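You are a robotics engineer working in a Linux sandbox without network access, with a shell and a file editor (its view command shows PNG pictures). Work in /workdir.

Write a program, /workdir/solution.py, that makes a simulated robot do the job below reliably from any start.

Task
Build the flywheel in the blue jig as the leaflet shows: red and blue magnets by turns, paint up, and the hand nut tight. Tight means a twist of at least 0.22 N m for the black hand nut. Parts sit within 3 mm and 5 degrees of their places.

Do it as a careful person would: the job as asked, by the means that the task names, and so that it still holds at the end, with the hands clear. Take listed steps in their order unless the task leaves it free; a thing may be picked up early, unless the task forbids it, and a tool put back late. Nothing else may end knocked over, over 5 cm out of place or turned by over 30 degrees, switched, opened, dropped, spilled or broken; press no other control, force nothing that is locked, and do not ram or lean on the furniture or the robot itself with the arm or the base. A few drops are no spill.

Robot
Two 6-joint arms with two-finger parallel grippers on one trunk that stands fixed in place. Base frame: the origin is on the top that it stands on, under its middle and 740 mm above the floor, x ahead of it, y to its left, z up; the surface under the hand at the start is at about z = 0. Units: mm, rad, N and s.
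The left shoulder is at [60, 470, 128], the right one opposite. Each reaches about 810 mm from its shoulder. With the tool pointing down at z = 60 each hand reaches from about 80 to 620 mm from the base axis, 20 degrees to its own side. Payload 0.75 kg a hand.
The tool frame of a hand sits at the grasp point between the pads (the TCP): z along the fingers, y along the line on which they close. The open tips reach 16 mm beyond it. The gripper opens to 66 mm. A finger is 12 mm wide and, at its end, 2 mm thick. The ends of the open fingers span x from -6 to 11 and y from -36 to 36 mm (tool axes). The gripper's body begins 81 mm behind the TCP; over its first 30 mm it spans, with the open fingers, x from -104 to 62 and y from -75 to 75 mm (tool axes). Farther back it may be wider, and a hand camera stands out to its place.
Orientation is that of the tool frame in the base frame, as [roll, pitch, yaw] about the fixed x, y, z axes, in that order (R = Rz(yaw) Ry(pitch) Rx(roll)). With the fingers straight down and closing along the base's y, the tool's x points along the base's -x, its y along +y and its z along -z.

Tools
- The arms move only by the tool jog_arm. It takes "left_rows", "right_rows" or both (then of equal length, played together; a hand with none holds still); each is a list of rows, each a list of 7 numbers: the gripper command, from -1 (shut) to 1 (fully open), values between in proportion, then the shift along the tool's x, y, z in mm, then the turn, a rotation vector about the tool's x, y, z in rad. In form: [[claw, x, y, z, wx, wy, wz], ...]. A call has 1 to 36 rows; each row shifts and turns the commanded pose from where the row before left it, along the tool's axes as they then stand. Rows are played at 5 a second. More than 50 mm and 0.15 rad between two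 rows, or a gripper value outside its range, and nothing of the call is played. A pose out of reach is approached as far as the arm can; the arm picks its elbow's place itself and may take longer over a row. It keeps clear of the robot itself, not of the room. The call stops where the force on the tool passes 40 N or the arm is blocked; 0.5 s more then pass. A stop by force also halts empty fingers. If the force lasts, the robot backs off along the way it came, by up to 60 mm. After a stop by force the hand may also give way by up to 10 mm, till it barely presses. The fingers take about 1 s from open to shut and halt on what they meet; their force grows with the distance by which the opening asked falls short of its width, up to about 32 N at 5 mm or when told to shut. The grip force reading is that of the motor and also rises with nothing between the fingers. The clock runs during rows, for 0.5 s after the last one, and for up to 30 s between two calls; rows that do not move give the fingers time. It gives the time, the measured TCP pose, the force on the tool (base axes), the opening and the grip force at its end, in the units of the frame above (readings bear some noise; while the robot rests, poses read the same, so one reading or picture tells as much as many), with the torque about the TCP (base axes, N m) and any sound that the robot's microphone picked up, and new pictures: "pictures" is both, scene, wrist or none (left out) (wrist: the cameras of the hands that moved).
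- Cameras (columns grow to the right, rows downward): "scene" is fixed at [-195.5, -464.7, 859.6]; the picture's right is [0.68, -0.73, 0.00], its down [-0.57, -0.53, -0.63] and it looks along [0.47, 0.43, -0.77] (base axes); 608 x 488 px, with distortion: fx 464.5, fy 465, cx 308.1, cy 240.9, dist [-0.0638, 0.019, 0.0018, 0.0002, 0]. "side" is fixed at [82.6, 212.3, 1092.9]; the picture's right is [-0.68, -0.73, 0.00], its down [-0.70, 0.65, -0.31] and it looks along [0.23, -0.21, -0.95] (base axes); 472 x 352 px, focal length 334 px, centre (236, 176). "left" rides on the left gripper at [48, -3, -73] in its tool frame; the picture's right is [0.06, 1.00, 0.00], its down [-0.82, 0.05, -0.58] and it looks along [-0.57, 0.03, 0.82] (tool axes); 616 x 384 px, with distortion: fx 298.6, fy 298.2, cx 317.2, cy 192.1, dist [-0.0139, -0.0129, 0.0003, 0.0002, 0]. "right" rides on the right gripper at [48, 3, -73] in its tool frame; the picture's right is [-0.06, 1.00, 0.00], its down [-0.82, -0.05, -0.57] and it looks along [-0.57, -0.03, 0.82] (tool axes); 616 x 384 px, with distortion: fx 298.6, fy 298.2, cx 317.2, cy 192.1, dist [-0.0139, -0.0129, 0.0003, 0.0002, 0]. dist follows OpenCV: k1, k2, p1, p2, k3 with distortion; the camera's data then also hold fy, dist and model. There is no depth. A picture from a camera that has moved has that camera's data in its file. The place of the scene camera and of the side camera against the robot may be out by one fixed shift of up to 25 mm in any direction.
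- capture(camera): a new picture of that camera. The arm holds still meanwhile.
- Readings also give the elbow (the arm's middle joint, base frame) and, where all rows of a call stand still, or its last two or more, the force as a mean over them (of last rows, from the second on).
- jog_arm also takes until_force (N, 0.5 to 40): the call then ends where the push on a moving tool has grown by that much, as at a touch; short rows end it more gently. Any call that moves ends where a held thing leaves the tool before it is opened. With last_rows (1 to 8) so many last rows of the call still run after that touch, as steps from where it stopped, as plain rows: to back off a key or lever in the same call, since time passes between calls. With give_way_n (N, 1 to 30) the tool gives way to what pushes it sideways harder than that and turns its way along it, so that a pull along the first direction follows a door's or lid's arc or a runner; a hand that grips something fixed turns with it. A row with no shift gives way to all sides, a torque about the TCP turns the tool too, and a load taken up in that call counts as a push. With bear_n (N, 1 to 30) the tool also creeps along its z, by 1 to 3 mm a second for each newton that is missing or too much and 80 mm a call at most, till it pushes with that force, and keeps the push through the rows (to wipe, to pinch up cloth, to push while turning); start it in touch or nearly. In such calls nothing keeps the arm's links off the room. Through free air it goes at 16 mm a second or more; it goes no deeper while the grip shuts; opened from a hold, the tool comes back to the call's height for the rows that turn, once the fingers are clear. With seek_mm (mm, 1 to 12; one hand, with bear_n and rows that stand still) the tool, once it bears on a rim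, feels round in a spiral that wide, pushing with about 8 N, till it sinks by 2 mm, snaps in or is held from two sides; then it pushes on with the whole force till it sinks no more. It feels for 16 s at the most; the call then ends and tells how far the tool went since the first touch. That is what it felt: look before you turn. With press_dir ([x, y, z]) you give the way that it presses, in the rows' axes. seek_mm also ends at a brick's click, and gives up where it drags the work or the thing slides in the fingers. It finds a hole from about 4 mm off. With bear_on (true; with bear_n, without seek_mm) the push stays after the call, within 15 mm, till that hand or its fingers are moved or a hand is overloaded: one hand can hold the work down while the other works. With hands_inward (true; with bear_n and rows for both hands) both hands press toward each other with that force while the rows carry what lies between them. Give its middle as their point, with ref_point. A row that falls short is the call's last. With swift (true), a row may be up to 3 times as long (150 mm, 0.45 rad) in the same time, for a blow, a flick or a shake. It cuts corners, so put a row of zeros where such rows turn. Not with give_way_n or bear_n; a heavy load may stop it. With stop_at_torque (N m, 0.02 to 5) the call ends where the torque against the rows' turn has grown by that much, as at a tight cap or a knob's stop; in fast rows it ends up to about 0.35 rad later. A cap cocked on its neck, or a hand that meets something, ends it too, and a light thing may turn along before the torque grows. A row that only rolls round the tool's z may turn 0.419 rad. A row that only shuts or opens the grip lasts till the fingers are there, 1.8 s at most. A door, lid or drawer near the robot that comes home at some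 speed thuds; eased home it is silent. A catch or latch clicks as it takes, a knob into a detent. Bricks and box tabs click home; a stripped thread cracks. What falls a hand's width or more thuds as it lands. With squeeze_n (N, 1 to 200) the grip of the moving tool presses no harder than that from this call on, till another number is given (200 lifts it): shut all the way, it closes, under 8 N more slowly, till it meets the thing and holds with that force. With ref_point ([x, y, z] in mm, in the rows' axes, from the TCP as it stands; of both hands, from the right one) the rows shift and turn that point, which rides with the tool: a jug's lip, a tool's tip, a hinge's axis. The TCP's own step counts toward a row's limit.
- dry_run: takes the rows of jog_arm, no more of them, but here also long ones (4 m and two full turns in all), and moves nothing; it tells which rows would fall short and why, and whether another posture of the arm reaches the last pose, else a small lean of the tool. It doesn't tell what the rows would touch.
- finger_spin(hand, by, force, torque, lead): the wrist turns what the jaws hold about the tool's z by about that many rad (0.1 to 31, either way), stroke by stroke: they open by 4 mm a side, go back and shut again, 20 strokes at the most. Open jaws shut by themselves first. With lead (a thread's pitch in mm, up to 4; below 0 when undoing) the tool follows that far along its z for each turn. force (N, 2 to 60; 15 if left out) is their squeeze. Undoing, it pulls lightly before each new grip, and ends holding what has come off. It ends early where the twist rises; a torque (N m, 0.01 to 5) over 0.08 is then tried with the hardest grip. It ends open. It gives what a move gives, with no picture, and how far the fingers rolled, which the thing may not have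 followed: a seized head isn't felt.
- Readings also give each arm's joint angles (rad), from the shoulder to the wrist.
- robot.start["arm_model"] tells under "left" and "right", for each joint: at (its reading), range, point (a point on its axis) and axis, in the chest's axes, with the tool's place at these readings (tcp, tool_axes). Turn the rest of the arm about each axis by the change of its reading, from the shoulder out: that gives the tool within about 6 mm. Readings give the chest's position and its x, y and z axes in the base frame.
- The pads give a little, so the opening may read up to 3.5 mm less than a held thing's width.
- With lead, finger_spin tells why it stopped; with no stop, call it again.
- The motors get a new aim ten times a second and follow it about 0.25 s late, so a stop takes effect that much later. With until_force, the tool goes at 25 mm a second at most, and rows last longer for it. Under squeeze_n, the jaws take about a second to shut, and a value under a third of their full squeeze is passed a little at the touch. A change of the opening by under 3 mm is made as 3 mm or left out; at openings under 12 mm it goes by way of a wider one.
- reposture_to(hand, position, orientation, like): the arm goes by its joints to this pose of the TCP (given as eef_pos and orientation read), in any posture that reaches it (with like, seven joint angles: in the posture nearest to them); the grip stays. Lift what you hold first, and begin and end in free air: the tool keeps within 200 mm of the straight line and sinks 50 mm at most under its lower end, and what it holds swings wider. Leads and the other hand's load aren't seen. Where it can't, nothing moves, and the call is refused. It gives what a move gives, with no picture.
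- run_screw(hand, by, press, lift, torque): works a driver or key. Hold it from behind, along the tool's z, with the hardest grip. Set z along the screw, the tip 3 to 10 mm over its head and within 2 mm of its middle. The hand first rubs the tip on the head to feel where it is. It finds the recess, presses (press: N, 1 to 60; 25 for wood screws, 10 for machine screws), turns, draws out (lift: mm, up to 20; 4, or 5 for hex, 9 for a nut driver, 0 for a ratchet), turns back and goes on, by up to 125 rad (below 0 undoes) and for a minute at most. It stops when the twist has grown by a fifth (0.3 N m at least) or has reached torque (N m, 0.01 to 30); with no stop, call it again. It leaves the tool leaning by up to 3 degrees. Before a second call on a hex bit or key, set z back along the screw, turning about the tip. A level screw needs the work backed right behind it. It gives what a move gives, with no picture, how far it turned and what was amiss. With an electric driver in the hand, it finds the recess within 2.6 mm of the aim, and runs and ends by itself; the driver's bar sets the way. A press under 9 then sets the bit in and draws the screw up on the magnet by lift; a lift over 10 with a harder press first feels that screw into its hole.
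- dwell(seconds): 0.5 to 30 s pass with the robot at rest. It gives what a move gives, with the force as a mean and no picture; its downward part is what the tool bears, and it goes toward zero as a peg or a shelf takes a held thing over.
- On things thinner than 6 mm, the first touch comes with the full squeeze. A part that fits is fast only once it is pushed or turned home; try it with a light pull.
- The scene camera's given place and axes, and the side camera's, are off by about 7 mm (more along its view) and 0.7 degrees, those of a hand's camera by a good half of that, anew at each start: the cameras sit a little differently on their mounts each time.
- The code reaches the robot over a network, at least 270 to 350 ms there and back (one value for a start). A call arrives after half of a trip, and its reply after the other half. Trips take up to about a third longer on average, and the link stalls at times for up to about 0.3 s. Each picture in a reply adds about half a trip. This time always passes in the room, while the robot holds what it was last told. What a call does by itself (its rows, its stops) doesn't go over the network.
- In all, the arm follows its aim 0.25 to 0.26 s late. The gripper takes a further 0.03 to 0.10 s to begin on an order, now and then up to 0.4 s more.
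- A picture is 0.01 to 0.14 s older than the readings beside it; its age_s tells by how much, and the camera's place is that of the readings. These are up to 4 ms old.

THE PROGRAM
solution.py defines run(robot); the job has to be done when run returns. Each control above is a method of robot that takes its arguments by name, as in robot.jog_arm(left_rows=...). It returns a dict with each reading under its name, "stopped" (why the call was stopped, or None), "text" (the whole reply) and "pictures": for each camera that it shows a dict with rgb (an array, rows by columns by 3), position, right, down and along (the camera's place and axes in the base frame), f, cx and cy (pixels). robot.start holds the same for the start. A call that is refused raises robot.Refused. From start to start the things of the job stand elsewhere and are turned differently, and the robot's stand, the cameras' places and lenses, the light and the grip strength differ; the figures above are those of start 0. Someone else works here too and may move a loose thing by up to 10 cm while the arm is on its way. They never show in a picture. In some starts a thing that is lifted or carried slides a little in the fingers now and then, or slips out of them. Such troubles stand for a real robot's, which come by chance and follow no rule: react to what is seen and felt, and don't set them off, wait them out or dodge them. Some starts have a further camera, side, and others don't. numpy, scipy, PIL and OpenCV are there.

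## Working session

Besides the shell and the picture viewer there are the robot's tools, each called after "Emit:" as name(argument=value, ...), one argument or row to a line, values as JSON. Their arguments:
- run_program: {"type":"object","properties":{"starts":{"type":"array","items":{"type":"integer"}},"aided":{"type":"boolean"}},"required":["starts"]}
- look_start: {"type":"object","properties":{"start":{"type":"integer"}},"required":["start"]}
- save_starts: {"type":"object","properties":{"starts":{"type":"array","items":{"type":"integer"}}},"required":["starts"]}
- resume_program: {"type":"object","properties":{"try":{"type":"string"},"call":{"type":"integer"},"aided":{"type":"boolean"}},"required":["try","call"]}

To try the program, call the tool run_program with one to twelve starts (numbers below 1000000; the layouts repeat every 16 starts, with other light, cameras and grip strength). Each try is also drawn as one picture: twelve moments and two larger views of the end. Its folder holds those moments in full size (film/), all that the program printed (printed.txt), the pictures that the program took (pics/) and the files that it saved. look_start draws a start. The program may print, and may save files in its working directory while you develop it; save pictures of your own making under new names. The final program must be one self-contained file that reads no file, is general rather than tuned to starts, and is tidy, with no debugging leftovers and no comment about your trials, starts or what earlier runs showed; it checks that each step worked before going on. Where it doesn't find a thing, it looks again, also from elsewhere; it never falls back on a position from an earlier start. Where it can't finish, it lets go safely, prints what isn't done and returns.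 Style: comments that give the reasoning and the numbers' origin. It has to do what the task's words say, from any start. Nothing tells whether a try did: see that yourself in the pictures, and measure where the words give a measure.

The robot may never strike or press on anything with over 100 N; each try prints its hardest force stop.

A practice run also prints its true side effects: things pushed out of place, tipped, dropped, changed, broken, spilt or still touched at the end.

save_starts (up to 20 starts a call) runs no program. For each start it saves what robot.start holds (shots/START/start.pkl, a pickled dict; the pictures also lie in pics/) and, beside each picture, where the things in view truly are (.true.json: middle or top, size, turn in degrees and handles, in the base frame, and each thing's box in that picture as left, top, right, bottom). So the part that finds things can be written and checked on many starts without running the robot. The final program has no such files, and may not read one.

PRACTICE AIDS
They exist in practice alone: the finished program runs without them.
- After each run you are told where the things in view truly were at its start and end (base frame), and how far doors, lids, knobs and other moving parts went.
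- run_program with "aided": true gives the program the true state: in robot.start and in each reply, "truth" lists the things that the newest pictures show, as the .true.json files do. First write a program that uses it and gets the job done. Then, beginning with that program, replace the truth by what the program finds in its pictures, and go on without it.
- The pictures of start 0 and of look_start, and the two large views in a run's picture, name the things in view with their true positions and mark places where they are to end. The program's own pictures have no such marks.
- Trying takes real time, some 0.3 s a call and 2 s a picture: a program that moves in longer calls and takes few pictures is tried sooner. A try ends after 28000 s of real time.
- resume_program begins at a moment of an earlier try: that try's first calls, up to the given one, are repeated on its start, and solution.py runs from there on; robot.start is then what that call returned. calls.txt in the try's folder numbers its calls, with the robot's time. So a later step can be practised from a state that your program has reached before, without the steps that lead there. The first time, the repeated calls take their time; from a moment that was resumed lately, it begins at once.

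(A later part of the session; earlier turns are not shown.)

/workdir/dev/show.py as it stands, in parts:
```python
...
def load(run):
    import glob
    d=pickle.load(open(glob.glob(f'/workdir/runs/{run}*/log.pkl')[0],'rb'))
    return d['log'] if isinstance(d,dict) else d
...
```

View /tmp/m.png

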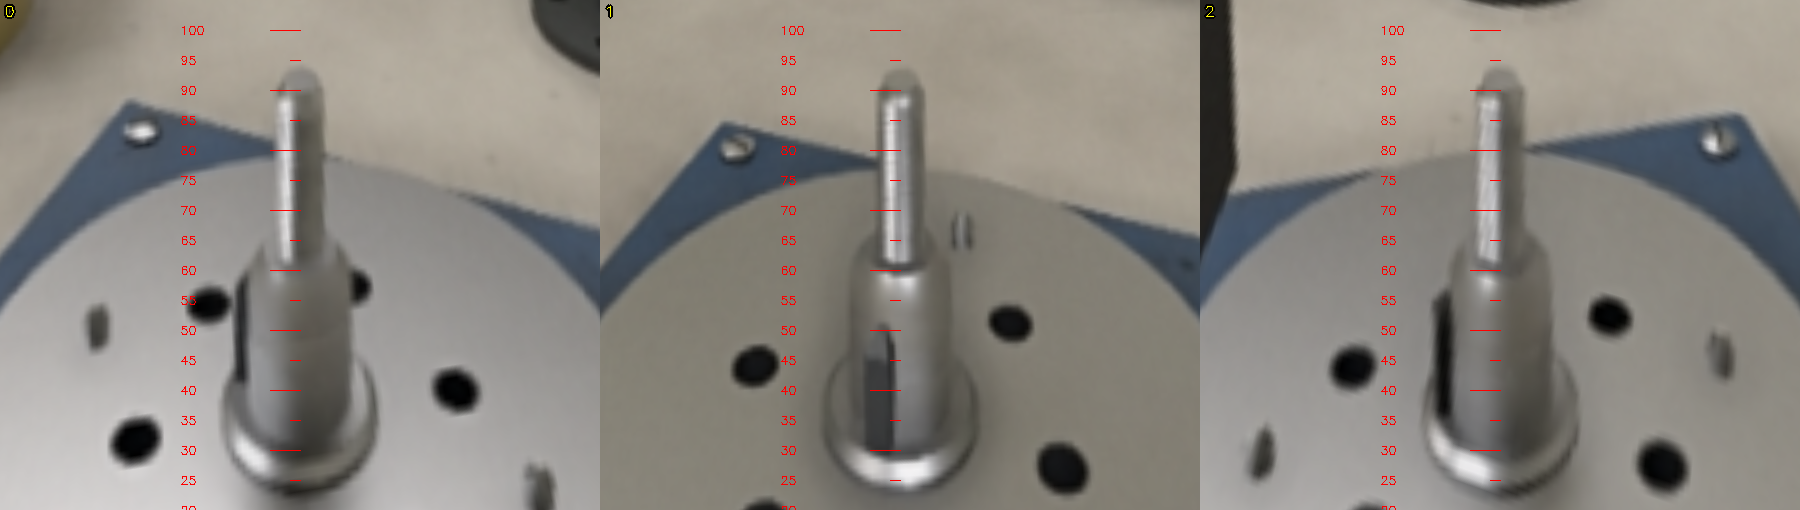

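```bash
cd /workdir; ls -la dev runs; cat dev/lib1.py
```

```text
dev:
total 68
drwxr-xr-x 3 agent agent 4096 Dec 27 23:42 .
drwxr-xr-x 7 agent agent 4096 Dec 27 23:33 ..
drwxr-xr-x 2 agent agent 4096 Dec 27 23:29 __pycache__
-rw-r--r-- 1 agent agent 4132 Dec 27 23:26 eng.py
-rw-r--r-- 1 agent agent  744 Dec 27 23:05 kin.py
-rw-r--r-- 1 agent agent 2117 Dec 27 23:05 lib0.py
-rw-r--r-- 1 agent agent 5558 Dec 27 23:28 lib1.py
-rw-r--r-- 1 agent agent 1741 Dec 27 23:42 meas.py
-rw-r--r-- 1 agent agent  947 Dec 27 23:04 mont.py
-rw-r--r-- 1 agent agent  629 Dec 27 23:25 show.py
-rw-r--r-- 1 agent agent  860 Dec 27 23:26 t1.py
-rw-r--r-- 1 agent agent 2892 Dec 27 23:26 t2.py
-rw-r--r-- 1 agent agent 1860 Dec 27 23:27 t3.py
-rw-r--r-- 1 agent agent 2077 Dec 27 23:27 t4.py
-rw-r--r-- 1 agent agent 2185 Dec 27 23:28 t5.py

runs:
total 88
drwxr-xr-x 22 agent agent 4096 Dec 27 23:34 .
drwxr-xr-x  7 agent agent 4096 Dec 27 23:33 ..
drwxr-xr-x  4 agent agent 4096 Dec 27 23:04 002_start0
drwxr-xr-x  4 agent agent 4096 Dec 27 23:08 003_start0
drwxr-xr-x  4 agent agent 4096 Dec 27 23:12 004_start0
drwxr-xr-x  4 agent agent 4096 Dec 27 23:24 005_start0
drwxr-xr-x  4 agent agent 4096 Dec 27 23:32 006_start1
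drwxr-xr-x  4 agent agent 4096 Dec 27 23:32 006_start14
drwxr-xr-x  4 agent agent 4096 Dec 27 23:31 006_start2
drwxr-xr-x  4 agent agent 4096 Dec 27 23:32 006_start3
drwxr-xr-x  4 agent agent 4096 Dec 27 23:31 006_start4
drwxr-xr-x  4 agent agent 4096 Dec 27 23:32 006_start5
drwxr-xr-x  4 agent agent 4096 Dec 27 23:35 007_start0
drwxr-xr-x  4 agent agent 4096 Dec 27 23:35 007_start10
drwxr-xr-x  4 agent agent 4096 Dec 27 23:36 007_start11
drwxr-xr-x  4 agent agent 4096 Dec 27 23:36 007_start12
drwxr-xr-x  4 agent agent 4096 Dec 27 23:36 007_start13
drwxr-xr-x  4 agent agent 4096 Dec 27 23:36 007_start15
drwxr-xr-x  4 agent agent 4096 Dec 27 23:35 007_start6
drwxr-xr-x  4 agent agent 4096 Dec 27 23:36 007_start7
drwxr-xr-x  4 agent agent 4096 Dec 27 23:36 007_start8
drwxr-xr-x  4 agent agent 4096 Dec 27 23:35 007_start9
import numpy as np, pickle, os, time
from scipy.spatial.transform import Rotation as Rot
np.set_printoptions(precision=2,suppress=True,linewidth=170)
def rx(a): c,s=np.cos(a),np.sin(a); return np.array([[1,0,0],[0,c,-s],[0,s,c]])
def ry(a): c,s=np.cos(a),np.sin(a); return np.array([[c,0,s],[0,1,0],[-s,0,c]])
def rz(a): c,s=np.cos(a),np.sin(a); return np.array([[c,-s,0],[s,c,0],[0,0,1]])
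D=np.pi/180
def T(R=np.eye(3),p=(0,0,0)):
    M=np.eye(4);M[:3,:3]=R;M[:3,3]=p;return M
def inv(M): return T(M[:3,:3].T,-M[:3,:3].T@M[:3,3])
def Rdown(yaw=0,pitch=0): return rz(yaw*D)@ry(-pitch*D)@np.diag([-1.,1,-1])
def rv(R): return Rot.from_matrix(R).as_rotvec()
def pose(r,h): return T(Rot.from_euler('xyz',r[h+'_orientation']).as_matrix(),r[h+'_eef_pos'])
SH={'left':np.array([60,470,128.]),'right':np.array([60,-470,128.])}
SG={'left':np.array([-1,1,1,-1,1,-1.]),'right':np.ones(6)}
L1=np.hypot(59.55,300);A1=np.arctan2(59.55,300)
LO=np.array([-3.054,-1.815,0.035,-3.054,-1.8326,-3.054]);HI=np.array([3.054,1.2217,3.1067,3.054,2.199,3.054])
def frames(h,q):
    M=T(rz(q[0]),SH[h]);out=[M]
    for X in (T(ry(q[1])),T(ry(q[2]),[59.55,0,300]),T(rz(q[3]),[0,0,200]),T(ry(q[4]),[0,0,100]),T(rz(q[5]),[0,0,105]),T(p=[0,0,95])):
        M=M@X;out.append(M)
    return out
def fk(h,q): return frames(h,q)[-1]
def ik(h,M,check=True):
    w=M[:3,3]-200*M[:3,2]-SH[h];r=np.hypot(w[0],w[1]);d=np.linalg.norm(w)
    if d>604.5 and check: return None
    q1=np.arctan2(w[1],w[0])
    b=np.arccos(np.clip((d*d-L1*L1-9e4)/(600*L1),-1,1))
    q2=np.arctan2(r,w[2])-np.arctan2(300*np.sin(b),L1+300*np.cos(b))-A1;q3=b+A1
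    W=(rz(q1)@ry(q2+q3)).T@M[:3,:3]
    q=np.array([q1,q2,q3,np.arctan2(W[1,2],W[0,2]),np.arccos(np.clip(W[2,2],-1,1)),np.arctan2(W[2,1],-W[2,0])])
    if check and (np.any(q<LO+.03) or np.any(q>HI-.03) or q[4]<.25 or abs(q[3])>1.7): return None
    return q
def joints(r,h): return np.array(r[h+'_joint angles'])[[0,1,3,4,5,6]]*SG[h]
def cyl(q):
    a,b=q[1]+A1,q[1]+q[2]
    return np.array([q[0],L1*np.sin(a)+300*np.sin(b),L1*np.cos(a)+300*np.cos(b),q[3],b+q[4],q[5]])
def uncyl(c):
    d=np.hypot(c[1],c[2]);b=np.arccos(np.clip((d*d-L1*L1-9e4)/(600*L1),-1,1))
    q2=np.arctan2(c[1],c[2])-np.arctan2(300*np.sin(b),L1+300*np.cos(b))-A1;q3=b+A1
    return np.array([c[0],q2,q3,c[3],c[4]-q2-q3,c[5]])
class A:
    def __init__(s,robot):
        s.robot=robot; s.r=robot.start; s.cmd={h:pose(s.r,h) for h in SH}; s.g={'left':1,'right':1}; s.log=[]; s.calls=[]; s.t0=time.time()
    def send(s,h,poses,hold=0,tag='',quiet=False,**kw):
        rows=[];M0=s.cmd[h]
        for M in poses:
            X=inv(M0)@M;rows.append([float(v) for v in (s.g[h],*X[:3,3],*rv(X[:3,:3]))]);M0=M
        rows+=[[s.g[h],0,0,0,0,0,0]]*hold
        for i in range(0,len(rows),36):
            r=s.robot.jog_arm(**{h+'_rows':rows[i:i+36]},**(kw if i+36>=len(rows) else {}))
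            if r['stopped']: break
        s.r=r;s.cmd[h]=M0
        Q=pose(r,h)
        if not quiet: print(tag,h[0],'t',r['time_s'],'rt %.0f'%(time.time()-s.t0),'cmd',M0[:3,3],'err',Q[:3,3]-M0[:3,3],(rv(Q[:3,:3]@M0[:3,:3].T)/D).round(1),'F',r[h+'_contact_force'],'w',r[h+'_grip_width'],r[h+'_gripper_force'],r['stopped'] or '',[l for l in r['text'].split('\n') if 'short' in l] or '')
        s.calls.append(dict(hand=h,tag=tag,cmd=M0,**{k:v for k,v in r.items() if k not in('pictures','truth')}))
        if r.get('pictures'): s.log.append(dict(tag=tag,hand=h,cmd=M0,**r))
        if r['stopped']: s.cmd[h]=Q
        return r
    def go(s,h,M=None,g=None,line=False,step=45,**kw):
        if g is not None: s.g[h]=g
        if M is None: M=s.cmd[h]
        q1=ik(h,M)
        if q1 is None: print('unreachable',kw.get('tag'),M[:3,3]); return None
        M0=s.cmd[h];c0,c1=cyl(ik(h,M0,False)),cyl(q1)
        for n in range(1,200):
            if line: P=[T(M0[:3,:3]@Rot.from_rotvec(rv(M0[:3,:3].T@M[:3,:3])*k/n).as_matrix(),M0[:3,3]+(M[:3,3]-M0[:3,3])*k/n) for k in range(1,n+1)]
            else: P=[fk(h,uncyl(c0+(c1-c0)*k/n)) for k in range(1,n+1)]
            X=[inv(a)@b for a,b in zip([M0]+P,P)]
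            if all(np.linalg.norm(x[:3,3])<step and np.linalg.norm(rv(x[:3,:3]))<.145 for x in X): break
        return s.send(h,P,**kw)
    def look(s,h,target,dist,yaw=0,pitch=0,tag='',ang=22,roll=0,**kw):
        R=Rdown(yaw,pitch)@rx(roll*D); cam=np.array([48,3 if h=='right' else -3,-73.]); d=np.array([-np.sin(ang*D),0,np.cos(ang*D)])
        return s.go(h,T(R,np.array(target)-R@(cam+dist*d)),pictures='wrist',tag=tag,hold=2,**kw)
    def up(s,h,z):
        M=s.cmd[h].copy();M[2,3]=max(z,M[2,3]);return s.go(h,M,quiet=True)
    def save(s): pickle.dump(dict(log=s.log,calls=s.calls,start=s.robot.start),open('log.pkl','wb'))
def path(h,M0,M,n): 
    c0,c1=cyl(ik(h,M0,False)),cyl(ik(h,M,False))
    return [fk(h,uncyl(c0+(c1-c0)*k/n)) for k in range(1,n+1)]
def both(a,goal,tag):
    for n in range(1,100):
        rows={}
        for h in goal:
            P=path(h,a.cmd[h],goal[h],n);X=[inv(p)@q for p,q in zip([a.cmd[h]]+P,P)]
            rows[h+'_rows']=[[float(v) for v in (1,*x[:3,3],*rv(x[:3,:3]))] for x in X]
        if all(np.linalg.norm(r[1:4])<48 and np.linalg.norm(r[4:])<.147 for v in rows.values() for r in v): break
    r=a.robot.jog_arm(**{k:v+[[1,0,0,0,0,0,0]] for k,v in rows.items()},pictures='wrist')
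    for h in goal:
        a.cmd[h]=goal[h];a.log.append(dict(tag=tag,hand=h,cmd=goal[h],**{**r,'pictures':{h:r['pictures'][h]}}))
    print(tag,r['time_s'],'rt %.0f'%(time.time()-a.t0),r['stopped'],[np.round(pose(r,h)[:3,3]-goal[h][:3,3]) for h in goal])
    a.r=r
```

```bash
cd /workdir; cat dev/eng.py; cat dev/t2.py; cat dev/t3.py; cat dev/meas.py; cat dev/show.py; cat solution.py
```

```text
import sys; sys.path.insert(0,'/workdir/dev')
from lib1 import *
import cv2
from show import load
from mont import mont
def exp6(x): return T(Rot.from_rotvec(x[3:]).as_matrix(),x[:3])
def log6(M): return np.r_[M[:3,3],rv(M[:3,:3])]
def ap(M,P): return P@M[:3,:3].T+M[:3,3]
class Pic:
    def __init__(s,p):
        s.rgb=p['rgb'];s.p=p
        R=np.array([p['right'],p['down'],p['along']],float).T
        s.T=T(Rot.from_matrix(R).as_matrix(),p['position'])
        s.f=np.array([p['f'],p.get('fy',p['f'])]);s.c=np.array([p['cx'],p['cy']]);s.k=np.array(p.get('dist',np.zeros(5)),float)
        g=cv2.GaussianBlur(s.rgb.astype(np.float32),(0,0),.6)
        s.gx=cv2.Sobel(g,-1,1,0,ksize=3)/8;s.gy=cv2.Sobel(g,-1,0,1,ksize=3)/8
        dark=(cv2.GaussianBlur(s.rgb,(0,0),1).max(2)<85).astype(np.uint8)
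        s.free=np.ones(dark.shape,np.uint8)
    def uv(s,C):
        x=C[...,:2]/np.maximum(C[...,2:],1);r=np.minimum((x*x).sum(-1,keepdims=True),2.5);k=s.k
        xy=x[...,:1]*x[...,1:]
        x=x*(1+k[0]*r+k[1]*r*r)+2*xy*k[[2,3]]+(r+2*x*x)*k[[3,2]]
        return x*s.f+s.c
    def ray(s,uv):
        x=cv2.undistortPoints(np.array(uv,float).reshape(-1,1,2),np.array([[s.f[0],0,s.c[0]],[0,s.f[1],s.c[1]],[0,0,1]]),s.k).reshape(-1,2)
        return np.c_[x,np.ones(len(x))]
def samp(im,uv):
    sh=uv.shape[:-1];u=uv.reshape(-1,2).astype(np.float32);n=len(u);m=-(-n//4096)*4096 if n>4096 else n
    u=np.vstack([u,np.zeros((m-n,2),np.float32)]).reshape(-1,min(m,4096),2)
    o=cv2.remap(im,u,None,cv2.INTER_LINEAR)
    return o.reshape(m,-1)[:n].reshape(*sh,-1)
def arc(r,z,n,c=(0,0),a0=0,a1=2*np.pi):
    a=a0+(a1-a0)*(np.arange(n)+.5)/n
    return np.c_[c[0]+r*np.cos(a),c[1]+r*np.sin(a),np.full(n,z),-np.sin(a),np.cos(a),np.zeros(n)]
def seg(a,b,n):
    a,b=np.array(a,float),np.array(b,float);t=(b-a)/np.linalg.norm(b-a)
    return np.c_[a+(b-a)*((np.arange(n)+.5)/n)[:,None],np.tile(t,(n,1))]
def rect(x0,x1,y0,y1,z,n,m=None):
    m=m or n
    return np.vstack([seg((x0,y0,z),(x1,y0,z),n),seg((x0,y1,z),(x1,y1,z),n),seg((x0,y0,z),(x0,y1,z),m),seg((x1,y0,z),(x1,y1,z),m)])
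def barrel(eye,r,z0,z1,n,c=(0,0)):
    d=eye[:2]-c;a=np.arctan2(d[1],d[0]);b=np.arccos(min(r/np.linalg.norm(d),1))
    return np.vstack([seg((c[0]+r*np.cos(t),c[1]+r*np.sin(t),z0),(c[0]+r*np.cos(t),c[1]+r*np.sin(t),z1),n) for t in (a-b,a+b)])
def tube(P,r0,r1,z0,z1,c=(0,0)):
    r=np.hypot(P[...,0]-c[0],P[...,1]-c[1]);d=np.maximum(r-r1,np.maximum(z0-P[...,2],P[...,2]-z1))
    return np.maximum(d,r0-r) if r0>0 else d
def box(P,x,y,z0,z1): return np.maximum(np.maximum(abs(P[...,0])-x,abs(P[...,1])-y),np.maximum(z0-P[...,2],P[...,2]-z1))
def visible(P,eye,sdf):
    d=eye-P;d/=np.linalg.norm(d,axis=1,keepdims=True)
    t=np.r_[.4,.8,1.3,np.arange(2,80,1.)]
    return sdf(P[:,None]+d[:,None]*t[:,None]).min(1)>-.08
def match(pic,X,E,sig,R=None):
    C=ap(X,E[:,:3]);uv=pic.uv(C);t=pic.uv(C+.1*E[:,3:]@X[:3,:3].T)-uv;t/=np.linalg.norm(t,axis=1,keepdims=True)+1e-9
    n=np.c_[-t[:,1],t[:,0]];R=R or max(2,2.5*sig);k=np.arange(-R,R+.01,.5)
    S=uv[:,None]+n[:,None]*k[:,None]
    g=sum(samp(pic.gx,S+j*t[:,None])*n[:,None,:1]+samp(pic.gy,S+j*t[:,None])*n[:,None,1:] for j in (-1.2,0,1.2))/3
    g=np.sqrt((g*g).mean(-1))
    a,b,c=g[:,:-2],g[:,1:-1],g[:,2:];pk=(b>=a)&(b>c)
    off=k[1:-1]+.25*(a-c)/np.minimum(a-2*b+c,-1e-6)
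    w=np.where(pk,b*b/(b*b+9)*np.exp(-.5*(np.clip(off,-99,99)/sig)**2),0);i=w.argmax(1);j=np.arange(len(i))
    H,W=pic.free.shape;ok=(uv[:,0]>2)&(uv[:,0]<W-3)&(uv[:,1]>2)&(uv[:,1]<H-3)&(samp(pic.free,uv)[:,0]>0)
    return uv+n*np.clip(off[j,i],-R,R)[:,None],n,w[j,i]*ok,ok
def draw(pic,items,scale=3,crop=True,flip=True):
    im=cv2.resize(pic.rgb[...,::-1],None,fx=scale,fy=scale,interpolation=cv2.INTER_CUBIC);U=[]
    for X,P,col in items:
        uv=(pic.uv(ap(X,P[:,:3]))+.5)*scale-.5;U.append(uv)
        for u in uv:
            if abs(u).max()<1e4: cv2.circle(im,(int(round(u[0])),int(round(u[1]))),1,col,-1)
    if crop:
        U=np.vstack(U);x0,y0=np.maximum(U.min(0)-8*scale,0).astype(int);x1,y1=(U.max(0)+8*scale).astype(int);im=im[y0:y1,x0:x1]
    return np.ascontiguousarray(im[::-1,::-1]) if flip else im
from eng import *
from scipy.optimize import least_squares
L=load('005')[:30]
pics=[Pic(e['pictures']['right']) for e in L]
# finger mask from the median over the 30 views
mx=np.percentile(np.array([p.rgb.max(2) for p in pics]),80,axis=0)
fm=cv2.dilate((mx<100).astype(np.uint8),np.ones((7,7)))
for p in pics: p.free=1-fm
P0=dict(hp=80,zp=12,rd=57,zd=26,Rh=27,rh=3.6)
def model(k,eye):
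    E=[rect(-k['hp'],k['hp'],-k['hp'],k['hp'],k['zp'],25),arc(k['rd'],k['zd'],100)]
    E+=[arc(k['rh'],k['zd'],14,(k['Rh']*np.cos(a),k['Rh']*np.sin(a))) for a in np.arange(30,360,60)*D]
    return np.vstack(E)
def sdf(k): return lambda P:np.minimum.reduce([box(P,k['hp'],k['hp'],0,k['zp']),tube(P,0,k['rd'],0,k['zd']),tube(P,0,9,0,k['zd']+25),tube(P,0,5,0,k['zd']+55)])
J=T(p=[330,0,0]);Xs=[]
for p in pics:
    X=inv(p.T)@J
    # coarse: image shift that puts holes on dark spots
    a=np.arange(30,360,60)*D;Hc=np.c_[27*np.cos(a),27*np.sin(a),np.full(6,26)]
    g=p.rgb.mean(2).astype(np.float32);dog=cv2.GaussianBlur(g,(0,0),8)-cv2.GaussianBlur(g,(0,0),3);dog=np.clip(dog,0,30)*cv2.erode(p.free,np.ones((11,11)))
    best=(-1,)
    G=np.stack(np.meshgrid(np.arange(-30,30,1.),np.arange(-30,30,1.)),-1).reshape(-1,1,2)
    for yaw in range(-6,7,2):
      for dz in (-8,-4,0,4,8):
        C=ap(X@T(rz(yaw*D),[0,0,dz]),Hc);s=samp(dog,p.uv(C[None]+np.c_[G[:,0],np.zeros(len(G))][:,None]))[...,0].sum(1)
        if s.max()>best[0]: best=(s.max(),T(p=np.r_[G[s.argmax(),0],0])@X@T(rz(yaw*D),[0,0,dz]))
    Xs.append(best[1])
def bundle(pics,Xs,k,model,sdf,free,sigs,prior=None):
    for sig in sigs:
        N=6*len(pics)+len(free);H=np.zeros((N,N));b=np.zeros(N);res=[]
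        for i,(p,X) in enumerate(zip(pics,Xs)):
            eye=inv(X)[:3,3];E=model(k,eye);v=visible(E[:,:3],eye,sdf(k));E=E[v]
            m,n,w,ok=match(p,X,E,sig)
            f=lambda X,E:((p.uv(ap(X,E[:,:3]))-m)*n).sum(1)
            r=f(X,E);Jm=[(f(X@exp6(np.eye(6)[j]*1e-4),E)-r)/1e-4 for j in range(6)]
            Jm+=[(f(X,model({**k,a:k[a]+1e-4},eye)[v])-r)/1e-4 for a in free]
            Jm=np.array(Jm).T;ix=np.r_[6*i:6*i+6,6*len(pics):N]
            H[np.ix_(ix,ix)]+=Jm.T@(Jm*w[:,None]);b[ix]+=Jm.T@(w*r);res.append(np.sqrt((w*r*r).sum()/w.sum()))
        H+=np.diag(np.r_[np.tile([.01,.01,.01,30,30,30],len(pics)),np.full(len(free),.05)])
        d=-np.linalg.solve(H,b)
        for i in range(len(pics)): Xs[i]=Xs[i]@exp6(d[6*i:6*i+6])
        for j,a in enumerate(free): k[a]+=d[6*len(pics)+j]
    print({a:round(float(k[a]),2) for a in free},'rms',np.array(res))
if __name__=='__main__':
    k=dict(P0)
    bundle(pics,Xs,k,model,sdf,['hp','zp','rd','rh'],[4,4,3,3,2,2,2,1.5,1.5,1,1,1,.7,.7,.7])
    pickle.dump((k,Xs),open('/tmp/jig.pkl','wb'))
    mont([draw(pics[i],[(Xs[i],model(k,0),(0,0,255))],2) for i in (0,1,2,3,4,5)],'/tmp/m.png',3,.6)
    for p,X in zip(pics,Xs): print(log6(p.T@X)*[1,1,1,57.3,57.3,57.3])
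from eng import *
from scipy.optimize import least_squares
L=load('005')[:30];k,Xs=pickle.load(open('/tmp/jig.pkl','rb'));h='right'
Q=np.array([ik(h,pose(e,h),False) for e in L]);QC=np.array([ik(h,e['cmd'],False) for e in L])
MC=np.mean([log6(inv(pose(e,h))@Pic(e['pictures'][h]).T) for e in L],0);print(MC);MC=exp6(MC)
MASS=[(1,[30,0,206],.8),(2,[0,0,105],.32),(3,[0,0,50],.41),(4,[0,0,40],.11),(5,[-15,0,-20],.75)]
def tau(q):
    F=frames(h,q);ax=[2,1,1,2,1,2];t=np.zeros(6)
    for i,c,m in MASS:
        c=ap(F[i],np.array(c,float))
        for j in range(i+1): t[j]+=np.cross(c-F[j][:3,3],[0,0,-9.81*m])@F[j][:3,ax[j]]/1000
    return t
TAU=np.array([tau(q) for q in Q]);PREV=np.vstack([Q[:1],Q[:-1]])
def res(x,feat,show=False):
    out=[]
    for i,(q,X) in enumerate(zip(Q,Xs)):
        dq=x[:6]+(x[14:].reshape(-1,6)*np.array([f[i] for f in feat]).reshape(-1,6)).sum(0)
        M=fk(h,q+dq);true=T(p=[330,0,x[12]])@np.diag([1+x[13]]*3+[1])@inv(X);true[:3,:3]/=1+x[13];true=true@inv(MC@exp6(x[6:12]))
        e=true@inv(M);out.append(np.r_[true[:3,3]-M[:3,3],rv(e[:3,:3])*200])
        if show: print(((ik(h,true,False)-q)*1000).round(0),TAU[i],((Q[i]-QC[i])*1000).round(0),np.sign(Q[i]-PREV[i]),out[-1].round(1))
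    return np.r_[np.ravel(out),x[6:9]/6,x[9:12]*100,x[:6]*10,x[14:]*10]
for name,feat in (('offs',[]),('sag',[TAU]),('sag+sign',[TAU,np.tanh(TAU/.03)]),('sag+dir',[TAU,np.sign(Q-PREV)]),('sag+sign+dir',[TAU,np.tanh(TAU/.03),np.sign(Q-PREV)]),('sag+sin',[TAU,np.sin(Q),np.cos(Q)]),('all',[TAU,np.tanh(TAU/.03),np.sign(Q-PREV),np.sin(Q),np.cos(Q)])):
    s=least_squares(res,np.zeros(14+6*len(feat)),args=(feat,),x_scale='jac');x=s.x
    print(name,'rms',np.sqrt((s.fun[:180].reshape(-1,6)**2).mean(0)),'off',x[:6]*1000,'cam',x[6:9],x[9:12]/D,x[12],x[13]*100);print(x[14:].reshape(-1,6)*1000)
    if name=='sag+sign+dir': res(x,feat,True)
# calibrated camera poses for runs 004/005 (start 0), then multi-view triangulation helpers
from eng import *
from scipy.optimize import least_squares
L5=load('005');L4=load('004');k,Xs=pickle.load(open('/tmp/jig.pkl','rb'))
MC={'left':np.array([[0.0608,-0.8164,-0.5743,47.5867],[0.9981,0.0495,0.0353,-2.4864],[-0.0004,-0.5754,0.8179,-72.4653],[0,0,0,1]]),'right':np.array([[-0.0587,-0.8167,-0.5741,47.6493],[0.9983,-0.0482,-0.0335,3.1834],[-0.0003,-0.5751,0.8181,-73.0301],[0,0,0,1]])}
for h in MC: MC[h][:3,:3]=Rot.from_matrix(MC[h][:3,:3]).as_matrix()
def camR(e,x): return fk('right',ik('right',pose(e,'right'),False)+x[:6])@MC['right']@exp6(x[6:12])
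def r(x):
    o=[]
    for e,X in zip(L5,Xs):
        E=log6(inv(T(p=[330,0,10]))@camR(e,x)@X);o.append(E*[1,1,1,200,200,200])
    return np.r_[np.ravel(o),x[6:9]/6,x[9:]*50]
XR=least_squares(r,np.zeros(12),x_scale='jac').x
def picR(e):
    p=Pic(e['pictures']['right']);p.T=camR(e,XR);return p
if __name__=='__main__':
    print(XR*np.r_[[1000]*6,1,1,1,[57]*3], MC['right']@exp6(XR[6:]))
    # rectified side views of the jig's stud (plane through the axis, facing the camera)
    ims=[]
    idx=np.argsort([inv(X)[2,3]/np.linalg.norm(inv(X)[:3,3]) for X in Xs])[:3]
    for i in idx:
        p=picR(L5[i]);X=Xs[i]@T(p=[0,0,-10]);eye=inv(X)[:3,3];a=np.arctan2(eye[1],eye[0]);print(i,eye,a/D)
        s,z=np.meshgrid(np.arange(-50,50,1/6),np.arange(105,20,-1/6));P=np.stack([-np.sin(a)*s,np.cos(a)*s,z],-1)
        im=samp(p.rgb,p.uv(ap(X,P)))[...,::-1].copy()
        for zz in range(20,105,5): cv2.line(im,(270 if zz%10==0 else 290,(105-zz)*6),(300,(105-zz)*6),(0,0,255));cv2.putText(im,str(zz),(180,(105-zz)*6+4),0,.4,(0,0,255))
        ims.append(im)
    mont(ims,'/tmp/m.png',3,1)
import sys,pickle; sys.path.insert(0,'/workdir/dev')
from mont import *
def load(run):
    import glob
    d=pickle.load(open(glob.glob(f'/workdir/runs/{run}*/log.pkl')[0],'rb'))
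    return d['log'] if isinstance(d,dict) else d
def img(e): return np.ascontiguousarray(list(e['pictures'].values())[0]['rgb'][...,::-1])
if __name__=='__main__':
    L=load(sys.argv[1]); cols=int(sys.argv[2]); sc=float(sys.argv[3]); ids=[int(x) for x in sys.argv[5:]]
    x0,x1,y0,y1=[int(v) for v in sys.argv[4].split(',')]
    mont([img(L[i])[::-1,::-1][y0:y1,x0:x1] for i in ids],'/tmp/m.png',cols,sc,labels=[f"{i} {L[i]['tag']}" for i in ids])
import sys; sys.path.insert(0,'/workdir/dev')
from lib1 import *
V=[[20,435,195,-25,-20],[20,430,200,15,-20],[45,465,195,-25,-20],[60,435,205,-40,-20],[80,280,200,10,-25],[85,200,215,0,-25],[-10,205,205,-5,-25],[-25,160,190,-25,-15],[-20,430,195,35,-20]]
JIG={128:(330,0),177:(280,-150),218:(330,-200),230:(230,0),191:(330,0),234:(280,0),208:(330,-200),156:(280,50),212:(330,0),381:(330,-100),257:(330,-100),232:(330,-100),266:(330,-100),406:(330,-50),166:(330,-50),67:(280,50)}
def view(h,v):
    az,r,z,yaw,pitch=v;s=1 if h=='right' else -1
    return T(Rdown(s*(az+yaw),pitch),[60+r*np.cos(az*D),s*(-470+r*np.sin(az*D)),z])
def run(robot):
    sys.stdout=open('out.txt','w',buffering=1);a=A(robot)
    tr=robot.start['truth'];jig=JIG[int([t for t in tr if t['name']=='flywheel cup'][0]['centre'][0])]
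    for i in range(9): both(a,{'right':view('right',V[i]),'left':view('left',V[(i+6)%9])},'survey')
    a.go('left',T(Rdown(),[300,400,200]))
    h='right';az=np.degrees(np.arctan2(jig[1]+470,jig[0]-60))
    for yaw,pitch in ((-100,0),(-40,20),(0,-5),(50,25),(110,0)):
        for dp in (0,8,16,-8):
            if a.look(h,[*jig,36],210,az+yaw,pitch+dp,'jig') is not None: break
    a.up(h,160)
    n=0
    for t in sorted(tr,key=lambda t:-t['tilt']-t['centre'][2]*(t['name']=='steel rivet')):
        if t['name'] in('steel rivet','red magnet','blue magnet') and n<3:
            c=t['centre'];az=np.degrees(np.arctan2(c[1]+470,c[0]-60));n+=1
            a.look(h,c,190 if c[0]>440 else 150,az,0,'odd');a.up(h,120)
    a.save()
```

View /workdir/start0/pics/000_scene.png

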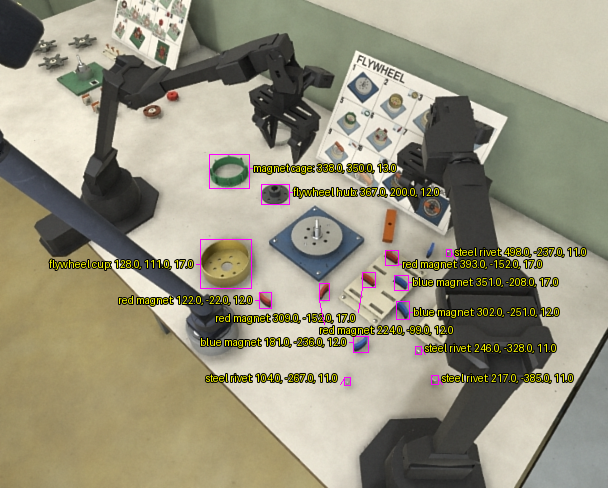

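```bash
cd /workdir/dev; cat mont.py t4.py t5.py; python3 show.py 004 4 0.6 0,616,0,384 $(python3 -c "
from show import *
L=load('004');print(*range(min(len(L),24)))"); python3 -c "
from show import *
for r in ('004','005'):
  L=load(r);print([(i,e['hand'][0],e['tag']) for i,e in enumerate(L)])"
```

```text
import cv2,sys,numpy as np,os
def mont(files,out,cols=2,scale=1.5,rot=False,labels=None):
    ims=[]
    for k,f in enumerate(files):
        im=cv2.imread(f) if isinstance(f,str) else f
        if rot: im=im[::-1,::-1]
        im=cv2.resize(im,None,fx=scale,fy=scale,interpolation=cv2.INTER_CUBIC if scale>1 else cv2.INTER_AREA)
        lab=labels[k] if labels else (os.path.basename(f)[:-4] if isinstance(f,str) else str(k))
        cv2.putText(im,lab,(4,16),0,0.5,(0,0,0),3);cv2.putText(im,lab,(4,16),0,0.5,(0,255,255),1)
        ims.append(im)
    h=max(i.shape[0] for i in ims); w=max(i.shape[1] for i in ims)
    ims=[cv2.copyMakeBorder(i,0,h-i.shape[0],0,w-i.shape[1],0) for i in ims]
    while len(ims)%cols: ims.append(np.zeros_like(ims[0]))
    cv2.imwrite(out,np.vstack([np.hstack(ims[i:i+cols]) for i in range(0,len(ims),cols)]))
if __name__=='__main__':
    a=sys.argv[1:]
    mont(a[3:],'/tmp/m.png',int(a[0]),float(a[1]),int(a[2]))
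from eng import *
from scipy.optimize import least_squares
L=load('005')
# finger silhouette as 3D polyline, fitted over openings, both hands
K0=dict(xn=6,xf=-6,zt=16,th=2,an=.3,af=.3,ay=.25,yin=0,yi2=0,ao=.3)
def model(k,w):
    E=[]
    for s in(-1,1):
        y=s*(w/2+k['yin']);zt=k['zt'];l=40
        E+=[seg((k['xf'],y,zt),(k['xn'],y,zt),8),seg((k['xf'],y,zt),(k['xf']-k['af']*l,y+s*k['yi2']*l,zt-l),25),
            seg((k['xn'],y+s*k['th'],zt),(k['xn']+k['an']*l,y+s*(k['th']+k['ay']*l),zt-l),25),seg((k['xn'],y,zt),(k['xn'],y+s*k['th'],zt),2)]
        if w>40: E+=[seg((k['xn'],y,zt),(k['xn']+k['ao']*l,y+s*k['yi2']*l,zt-l),15)]
    return np.vstack(E)
D_=[]
for h,ids in (('right',range(30,34)),('left',range(51,55))):
    for i in ids:
        e=L[i];D_.append((h,e[h+'_grip_width'],Pic(e['pictures'][h])))
def mount(h):
    s=1 if h=='right' else -1
    R=np.array([[-.06*s,1,0],[-.82,-.05*s,-.57],[-.57,-.03*s,.82]]).T
    return T(Rot.from_matrix(R).as_matrix(),[48,3*s,-73])
Ms={}
for h in SH:
    Ms[h]=exp6(np.mean([log6(inv(pose(e,h))@Pic(e['pictures'][h]).T) for e in L if e['hand']==h],0));print(h,Ms[h].round(4).tolist())
# corners by hand (pixels), openings 65.9 and 16/17
obs={'right':[(65.9,[(180+80/3.3,100+110/3.3),(180+106/3.3,100+202/3.3),(180+807/3.3,100+68/3.3),(180+788/3.3,100+165/3.3)]),(16,[(180+348/3.3,100+96/3.3),(180+361/3.3,100+185/3.3),(180+528/3.3,100+83/3.3),(180+526/3.3,100+178/3.3)])],
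'left':[(65.9,[(180+110/3.3,100+111/3.3),(180+122/3.3,100+193/3.3),(180+757/3.3,100+150/3.3),(180+735/3.3,100+231/3.3)]),(17,[(180+351/3.3,100+123/3.3),(180+352/3.3,100+205/3.3),(180+521/3.3,100+136/3.3),(180+510/3.3,100+218/3.3)])]}
p=D_[0][2]
for h in SH:
    def r(x):
        o=[]
        for w,c in obs[h]:
            P=np.array([[x[0],x[1]+s*(w/2+x[3]),x[2]] if n==0 else [x[4],x[1]+s*(w/2+x[3]),x[5]] for s in(-1,1) for n in(0,1)])
            o.append(p.uv(ap(inv(Ms[h]),P))-np.array(c)+.35)
        return np.ravel(o)
    s=least_squares(r,[6,0,16,0,-6,16]);print(h,'near x,z',s.x[[0,2]],'far',s.x[[4,5]],'y',s.x[1],'yin',s.x[3],s.fun)
from eng import *
L=load('005');p=Pic(L[30]['pictures']['right'])
pics=[e['pictures']['right']['rgb'] for e in L[:30]]
mx=np.percentile(np.array([q.max(2) for q in pics]),80,axis=0)
fm=(mx<100).astype(np.uint8)
free=np.ones(fm.shape,np.uint8);cv2.fillPoly(free,[np.array([(0,190),(215,120),(228,170),(150,384),(0,384)]),np.array([(616,160),(410,110),(400,160),(490,384),(616,384)])],0)
free[:10]=0;free[-10:]=0;free[:,:10]=0;free[:,-10:]=0
MC=inv(pose(L[30],'right'))@p.T
G=np.stack(np.meshgrid(np.arange(-10,700,15.),np.arange(-690,40,15.)),-1).reshape(-1,2)
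dist=np.linalg.norm(G-[60,-470],axis=1);keep=(dist>125)&(dist<680)&(np.linalg.norm(G,axis=1)>60);G=G[keep];G3=np.c_[G,np.full(len(G),15)]
rng=np.random.default_rng(0)
def cover(v):
    az,r,z,yaw,pitch=v
    M=T(Rdown(az+yaw,pitch),[60+r*np.cos(az*D),-470+r*np.sin(az*D),z])
    if ik('right',M) is None or M[0,3]>470 or np.linalg.norm(M[:2,3])<190 or M[1,3]>-90 or z<190 or z>250 or abs(yaw)>100 or abs(pitch)>25: return None
    C=ap(inv(M@MC),G3);uv=p.uv(C);d=np.linalg.norm(C,axis=1);hz=(M@MC)[2,3]
    ok=(C[:,2]>0)&(samp(free,uv)[:,0]>0)
    return ok*np.clip((430-d)/90,0,1)*np.clip((hz/d-.55)/.1,0,1)
def score(c): s=np.sum(c,0); return np.minimum(s,1).mean()*2+np.minimum(s,2).mean()*.5+np.minimum(s,3).mean()*.1
def cost(V): return sum(max(np.abs((a-b)[[0,3]]).max(),abs((a-b)[1])/6) for a,b in zip(V,V[1:]))
for N in (7,9):
  best=None
  for rep in range(3):
    V=[];C=[]
    while len(V)<N:
        v=np.array([rng.uniform(-40,100),rng.uniform(150,500),220,0,-10]);c=cover(v)
        if c is not None: V.append(v);C.append(c)
    V_=sorted(zip(V,C),key=lambda t:t[0][0]);V=[v for v,c in V_];C=[c for v,c in V_]
    s=score(C)-cost(V)*2e-4
    for it in range(9000):
        i=rng.integers(N);v=np.round((V[i]+rng.normal(size=5)*[10,40,20,25,8]*rng.choice([.4,1,2]))/5)*5;c=cover(v)
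        if c is None: continue
        C2=C[:i]+[c]+C[i+1:];V2=V[:i]+[v]+V[i+1:];s2=score(C2)-cost(V2)*2e-4
        if s2>s-.004*(1-it/9000)*rng.exponential(): V,C,s=V2,C2,s2
    if best is None or s>best[0]: best=(s,V,C)
  s,V,C=best;t=np.sum(C,0);print(N,s,(t>.5).mean(),(t>1.3).mean(),cost(V),np.array(V).astype(int).tolist())
[(0, 'r', ''), (1, 'r', 'jig'), (2, 'r', 'jig'), (3, 'r', 'jig'), (4, 'r', 'jig'), (5, 'r', 'jig'), (6, 'r', 'rack'), (7, 'r', 'mag'), (8, 'r', 'mag'), (9, 'r', 'riv'), (10, 'r', 'riv'), (11, 'r', 'nut'), (12, 'r', 'nut'), (13, 'r', 'bar'), (14, 'r', 'leaf'), (15, 'l', 'cage'), (16, 'l', 'cage'), (17, 'l', 'hub'), (18, 'l', 'hub'), (19, 'l', 'cup'), (20, 'l', 'cup'), (21, 'l', 'ring'), (22, 'l', 'ring'), (23, 'l', 'leaf'), (24, 'l', 'leaf'), (25, 'l', 'leaf')]
[(0, 'r', 'jig'), (1, 'r', 'jig'), (2, 'r', 'jig'), (3, 'r', 'jig'), (4, 'r', 'jig'), (5, 'r', 'jig'), (6, 'r', 'jig'), (7, 'r', 'jig'), (8, 'r', 'jig'), (9, 'r', 'jig'), (10, 'r', 'jig'), (11, 'r', 'jig'), (12, 'r', 'jig'), (13, 'r', 'jig'), (14, 'r', 'jig'), (15, 'r', 'jig'), (16, 'r', 'jig'), (17, 'r', 'jig'), (18, 'r', 'jig'), (19, 'r', 'jig'), (20, 'r', 'jig'), (21, 'r', 'jig'), (22, 'r', 'jig'), (23, 'r', 'jig'), (24, 'r', 'jig'), (25, 'r', 'jig'), (26, 'r', 'jig'), (27, 'r', 'jig'), (28, 'r', 'jig'), (29, 'r', 'jig'), (30, 'r', 'fing'), (31, 'r', 'fing'), (32, 'r', 'fing'), (33, 'r', 'fing'), (34, 'r', 'fing'), (35, 'r', 'fing'), (36, 'r', 'rack'), (37, 'r', 'rack'), (38, 'r', 'rack2'), (39, 'r', 'rack2'), (40, 'r', 'mag'), (41, 'r', 'mag'), (42, 'r', 'mag'), (43, 'r', 'mag'), (44, 'r', 'riv'), (45, 'r', 'riv'), (46, 'r', 'nut'), (47, 'r', 'nut'), (48, 'r', 'bar'), (49, 'r', 'bar'), (50, 'r', 'leaf'), (51, 'l', 'fing'), (52, 'l', 'fing'), (53, 'l', 'fing'), (54, 'l', 'fing'), (55, 'l',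 'fing'), (56, 'l', 'fing'), (57, 'l', 'ring'), (58, 'l', 'ring'), (59, 'l', 'ring'), (60, 'l', 'cage')]
```

```bash
cd /workdir/dev; python3 show.py 004 3 1 0,616,0,384 2 3 6 15 16 17 18 19 20 21 22 12; cp /tmp/m.png /tmp/m1.png;  python3 show.py 005 3 1 0,616,0,384 36 38 40 41 42 44 46 47 48 57 58 60
```

```text
(no output)
```

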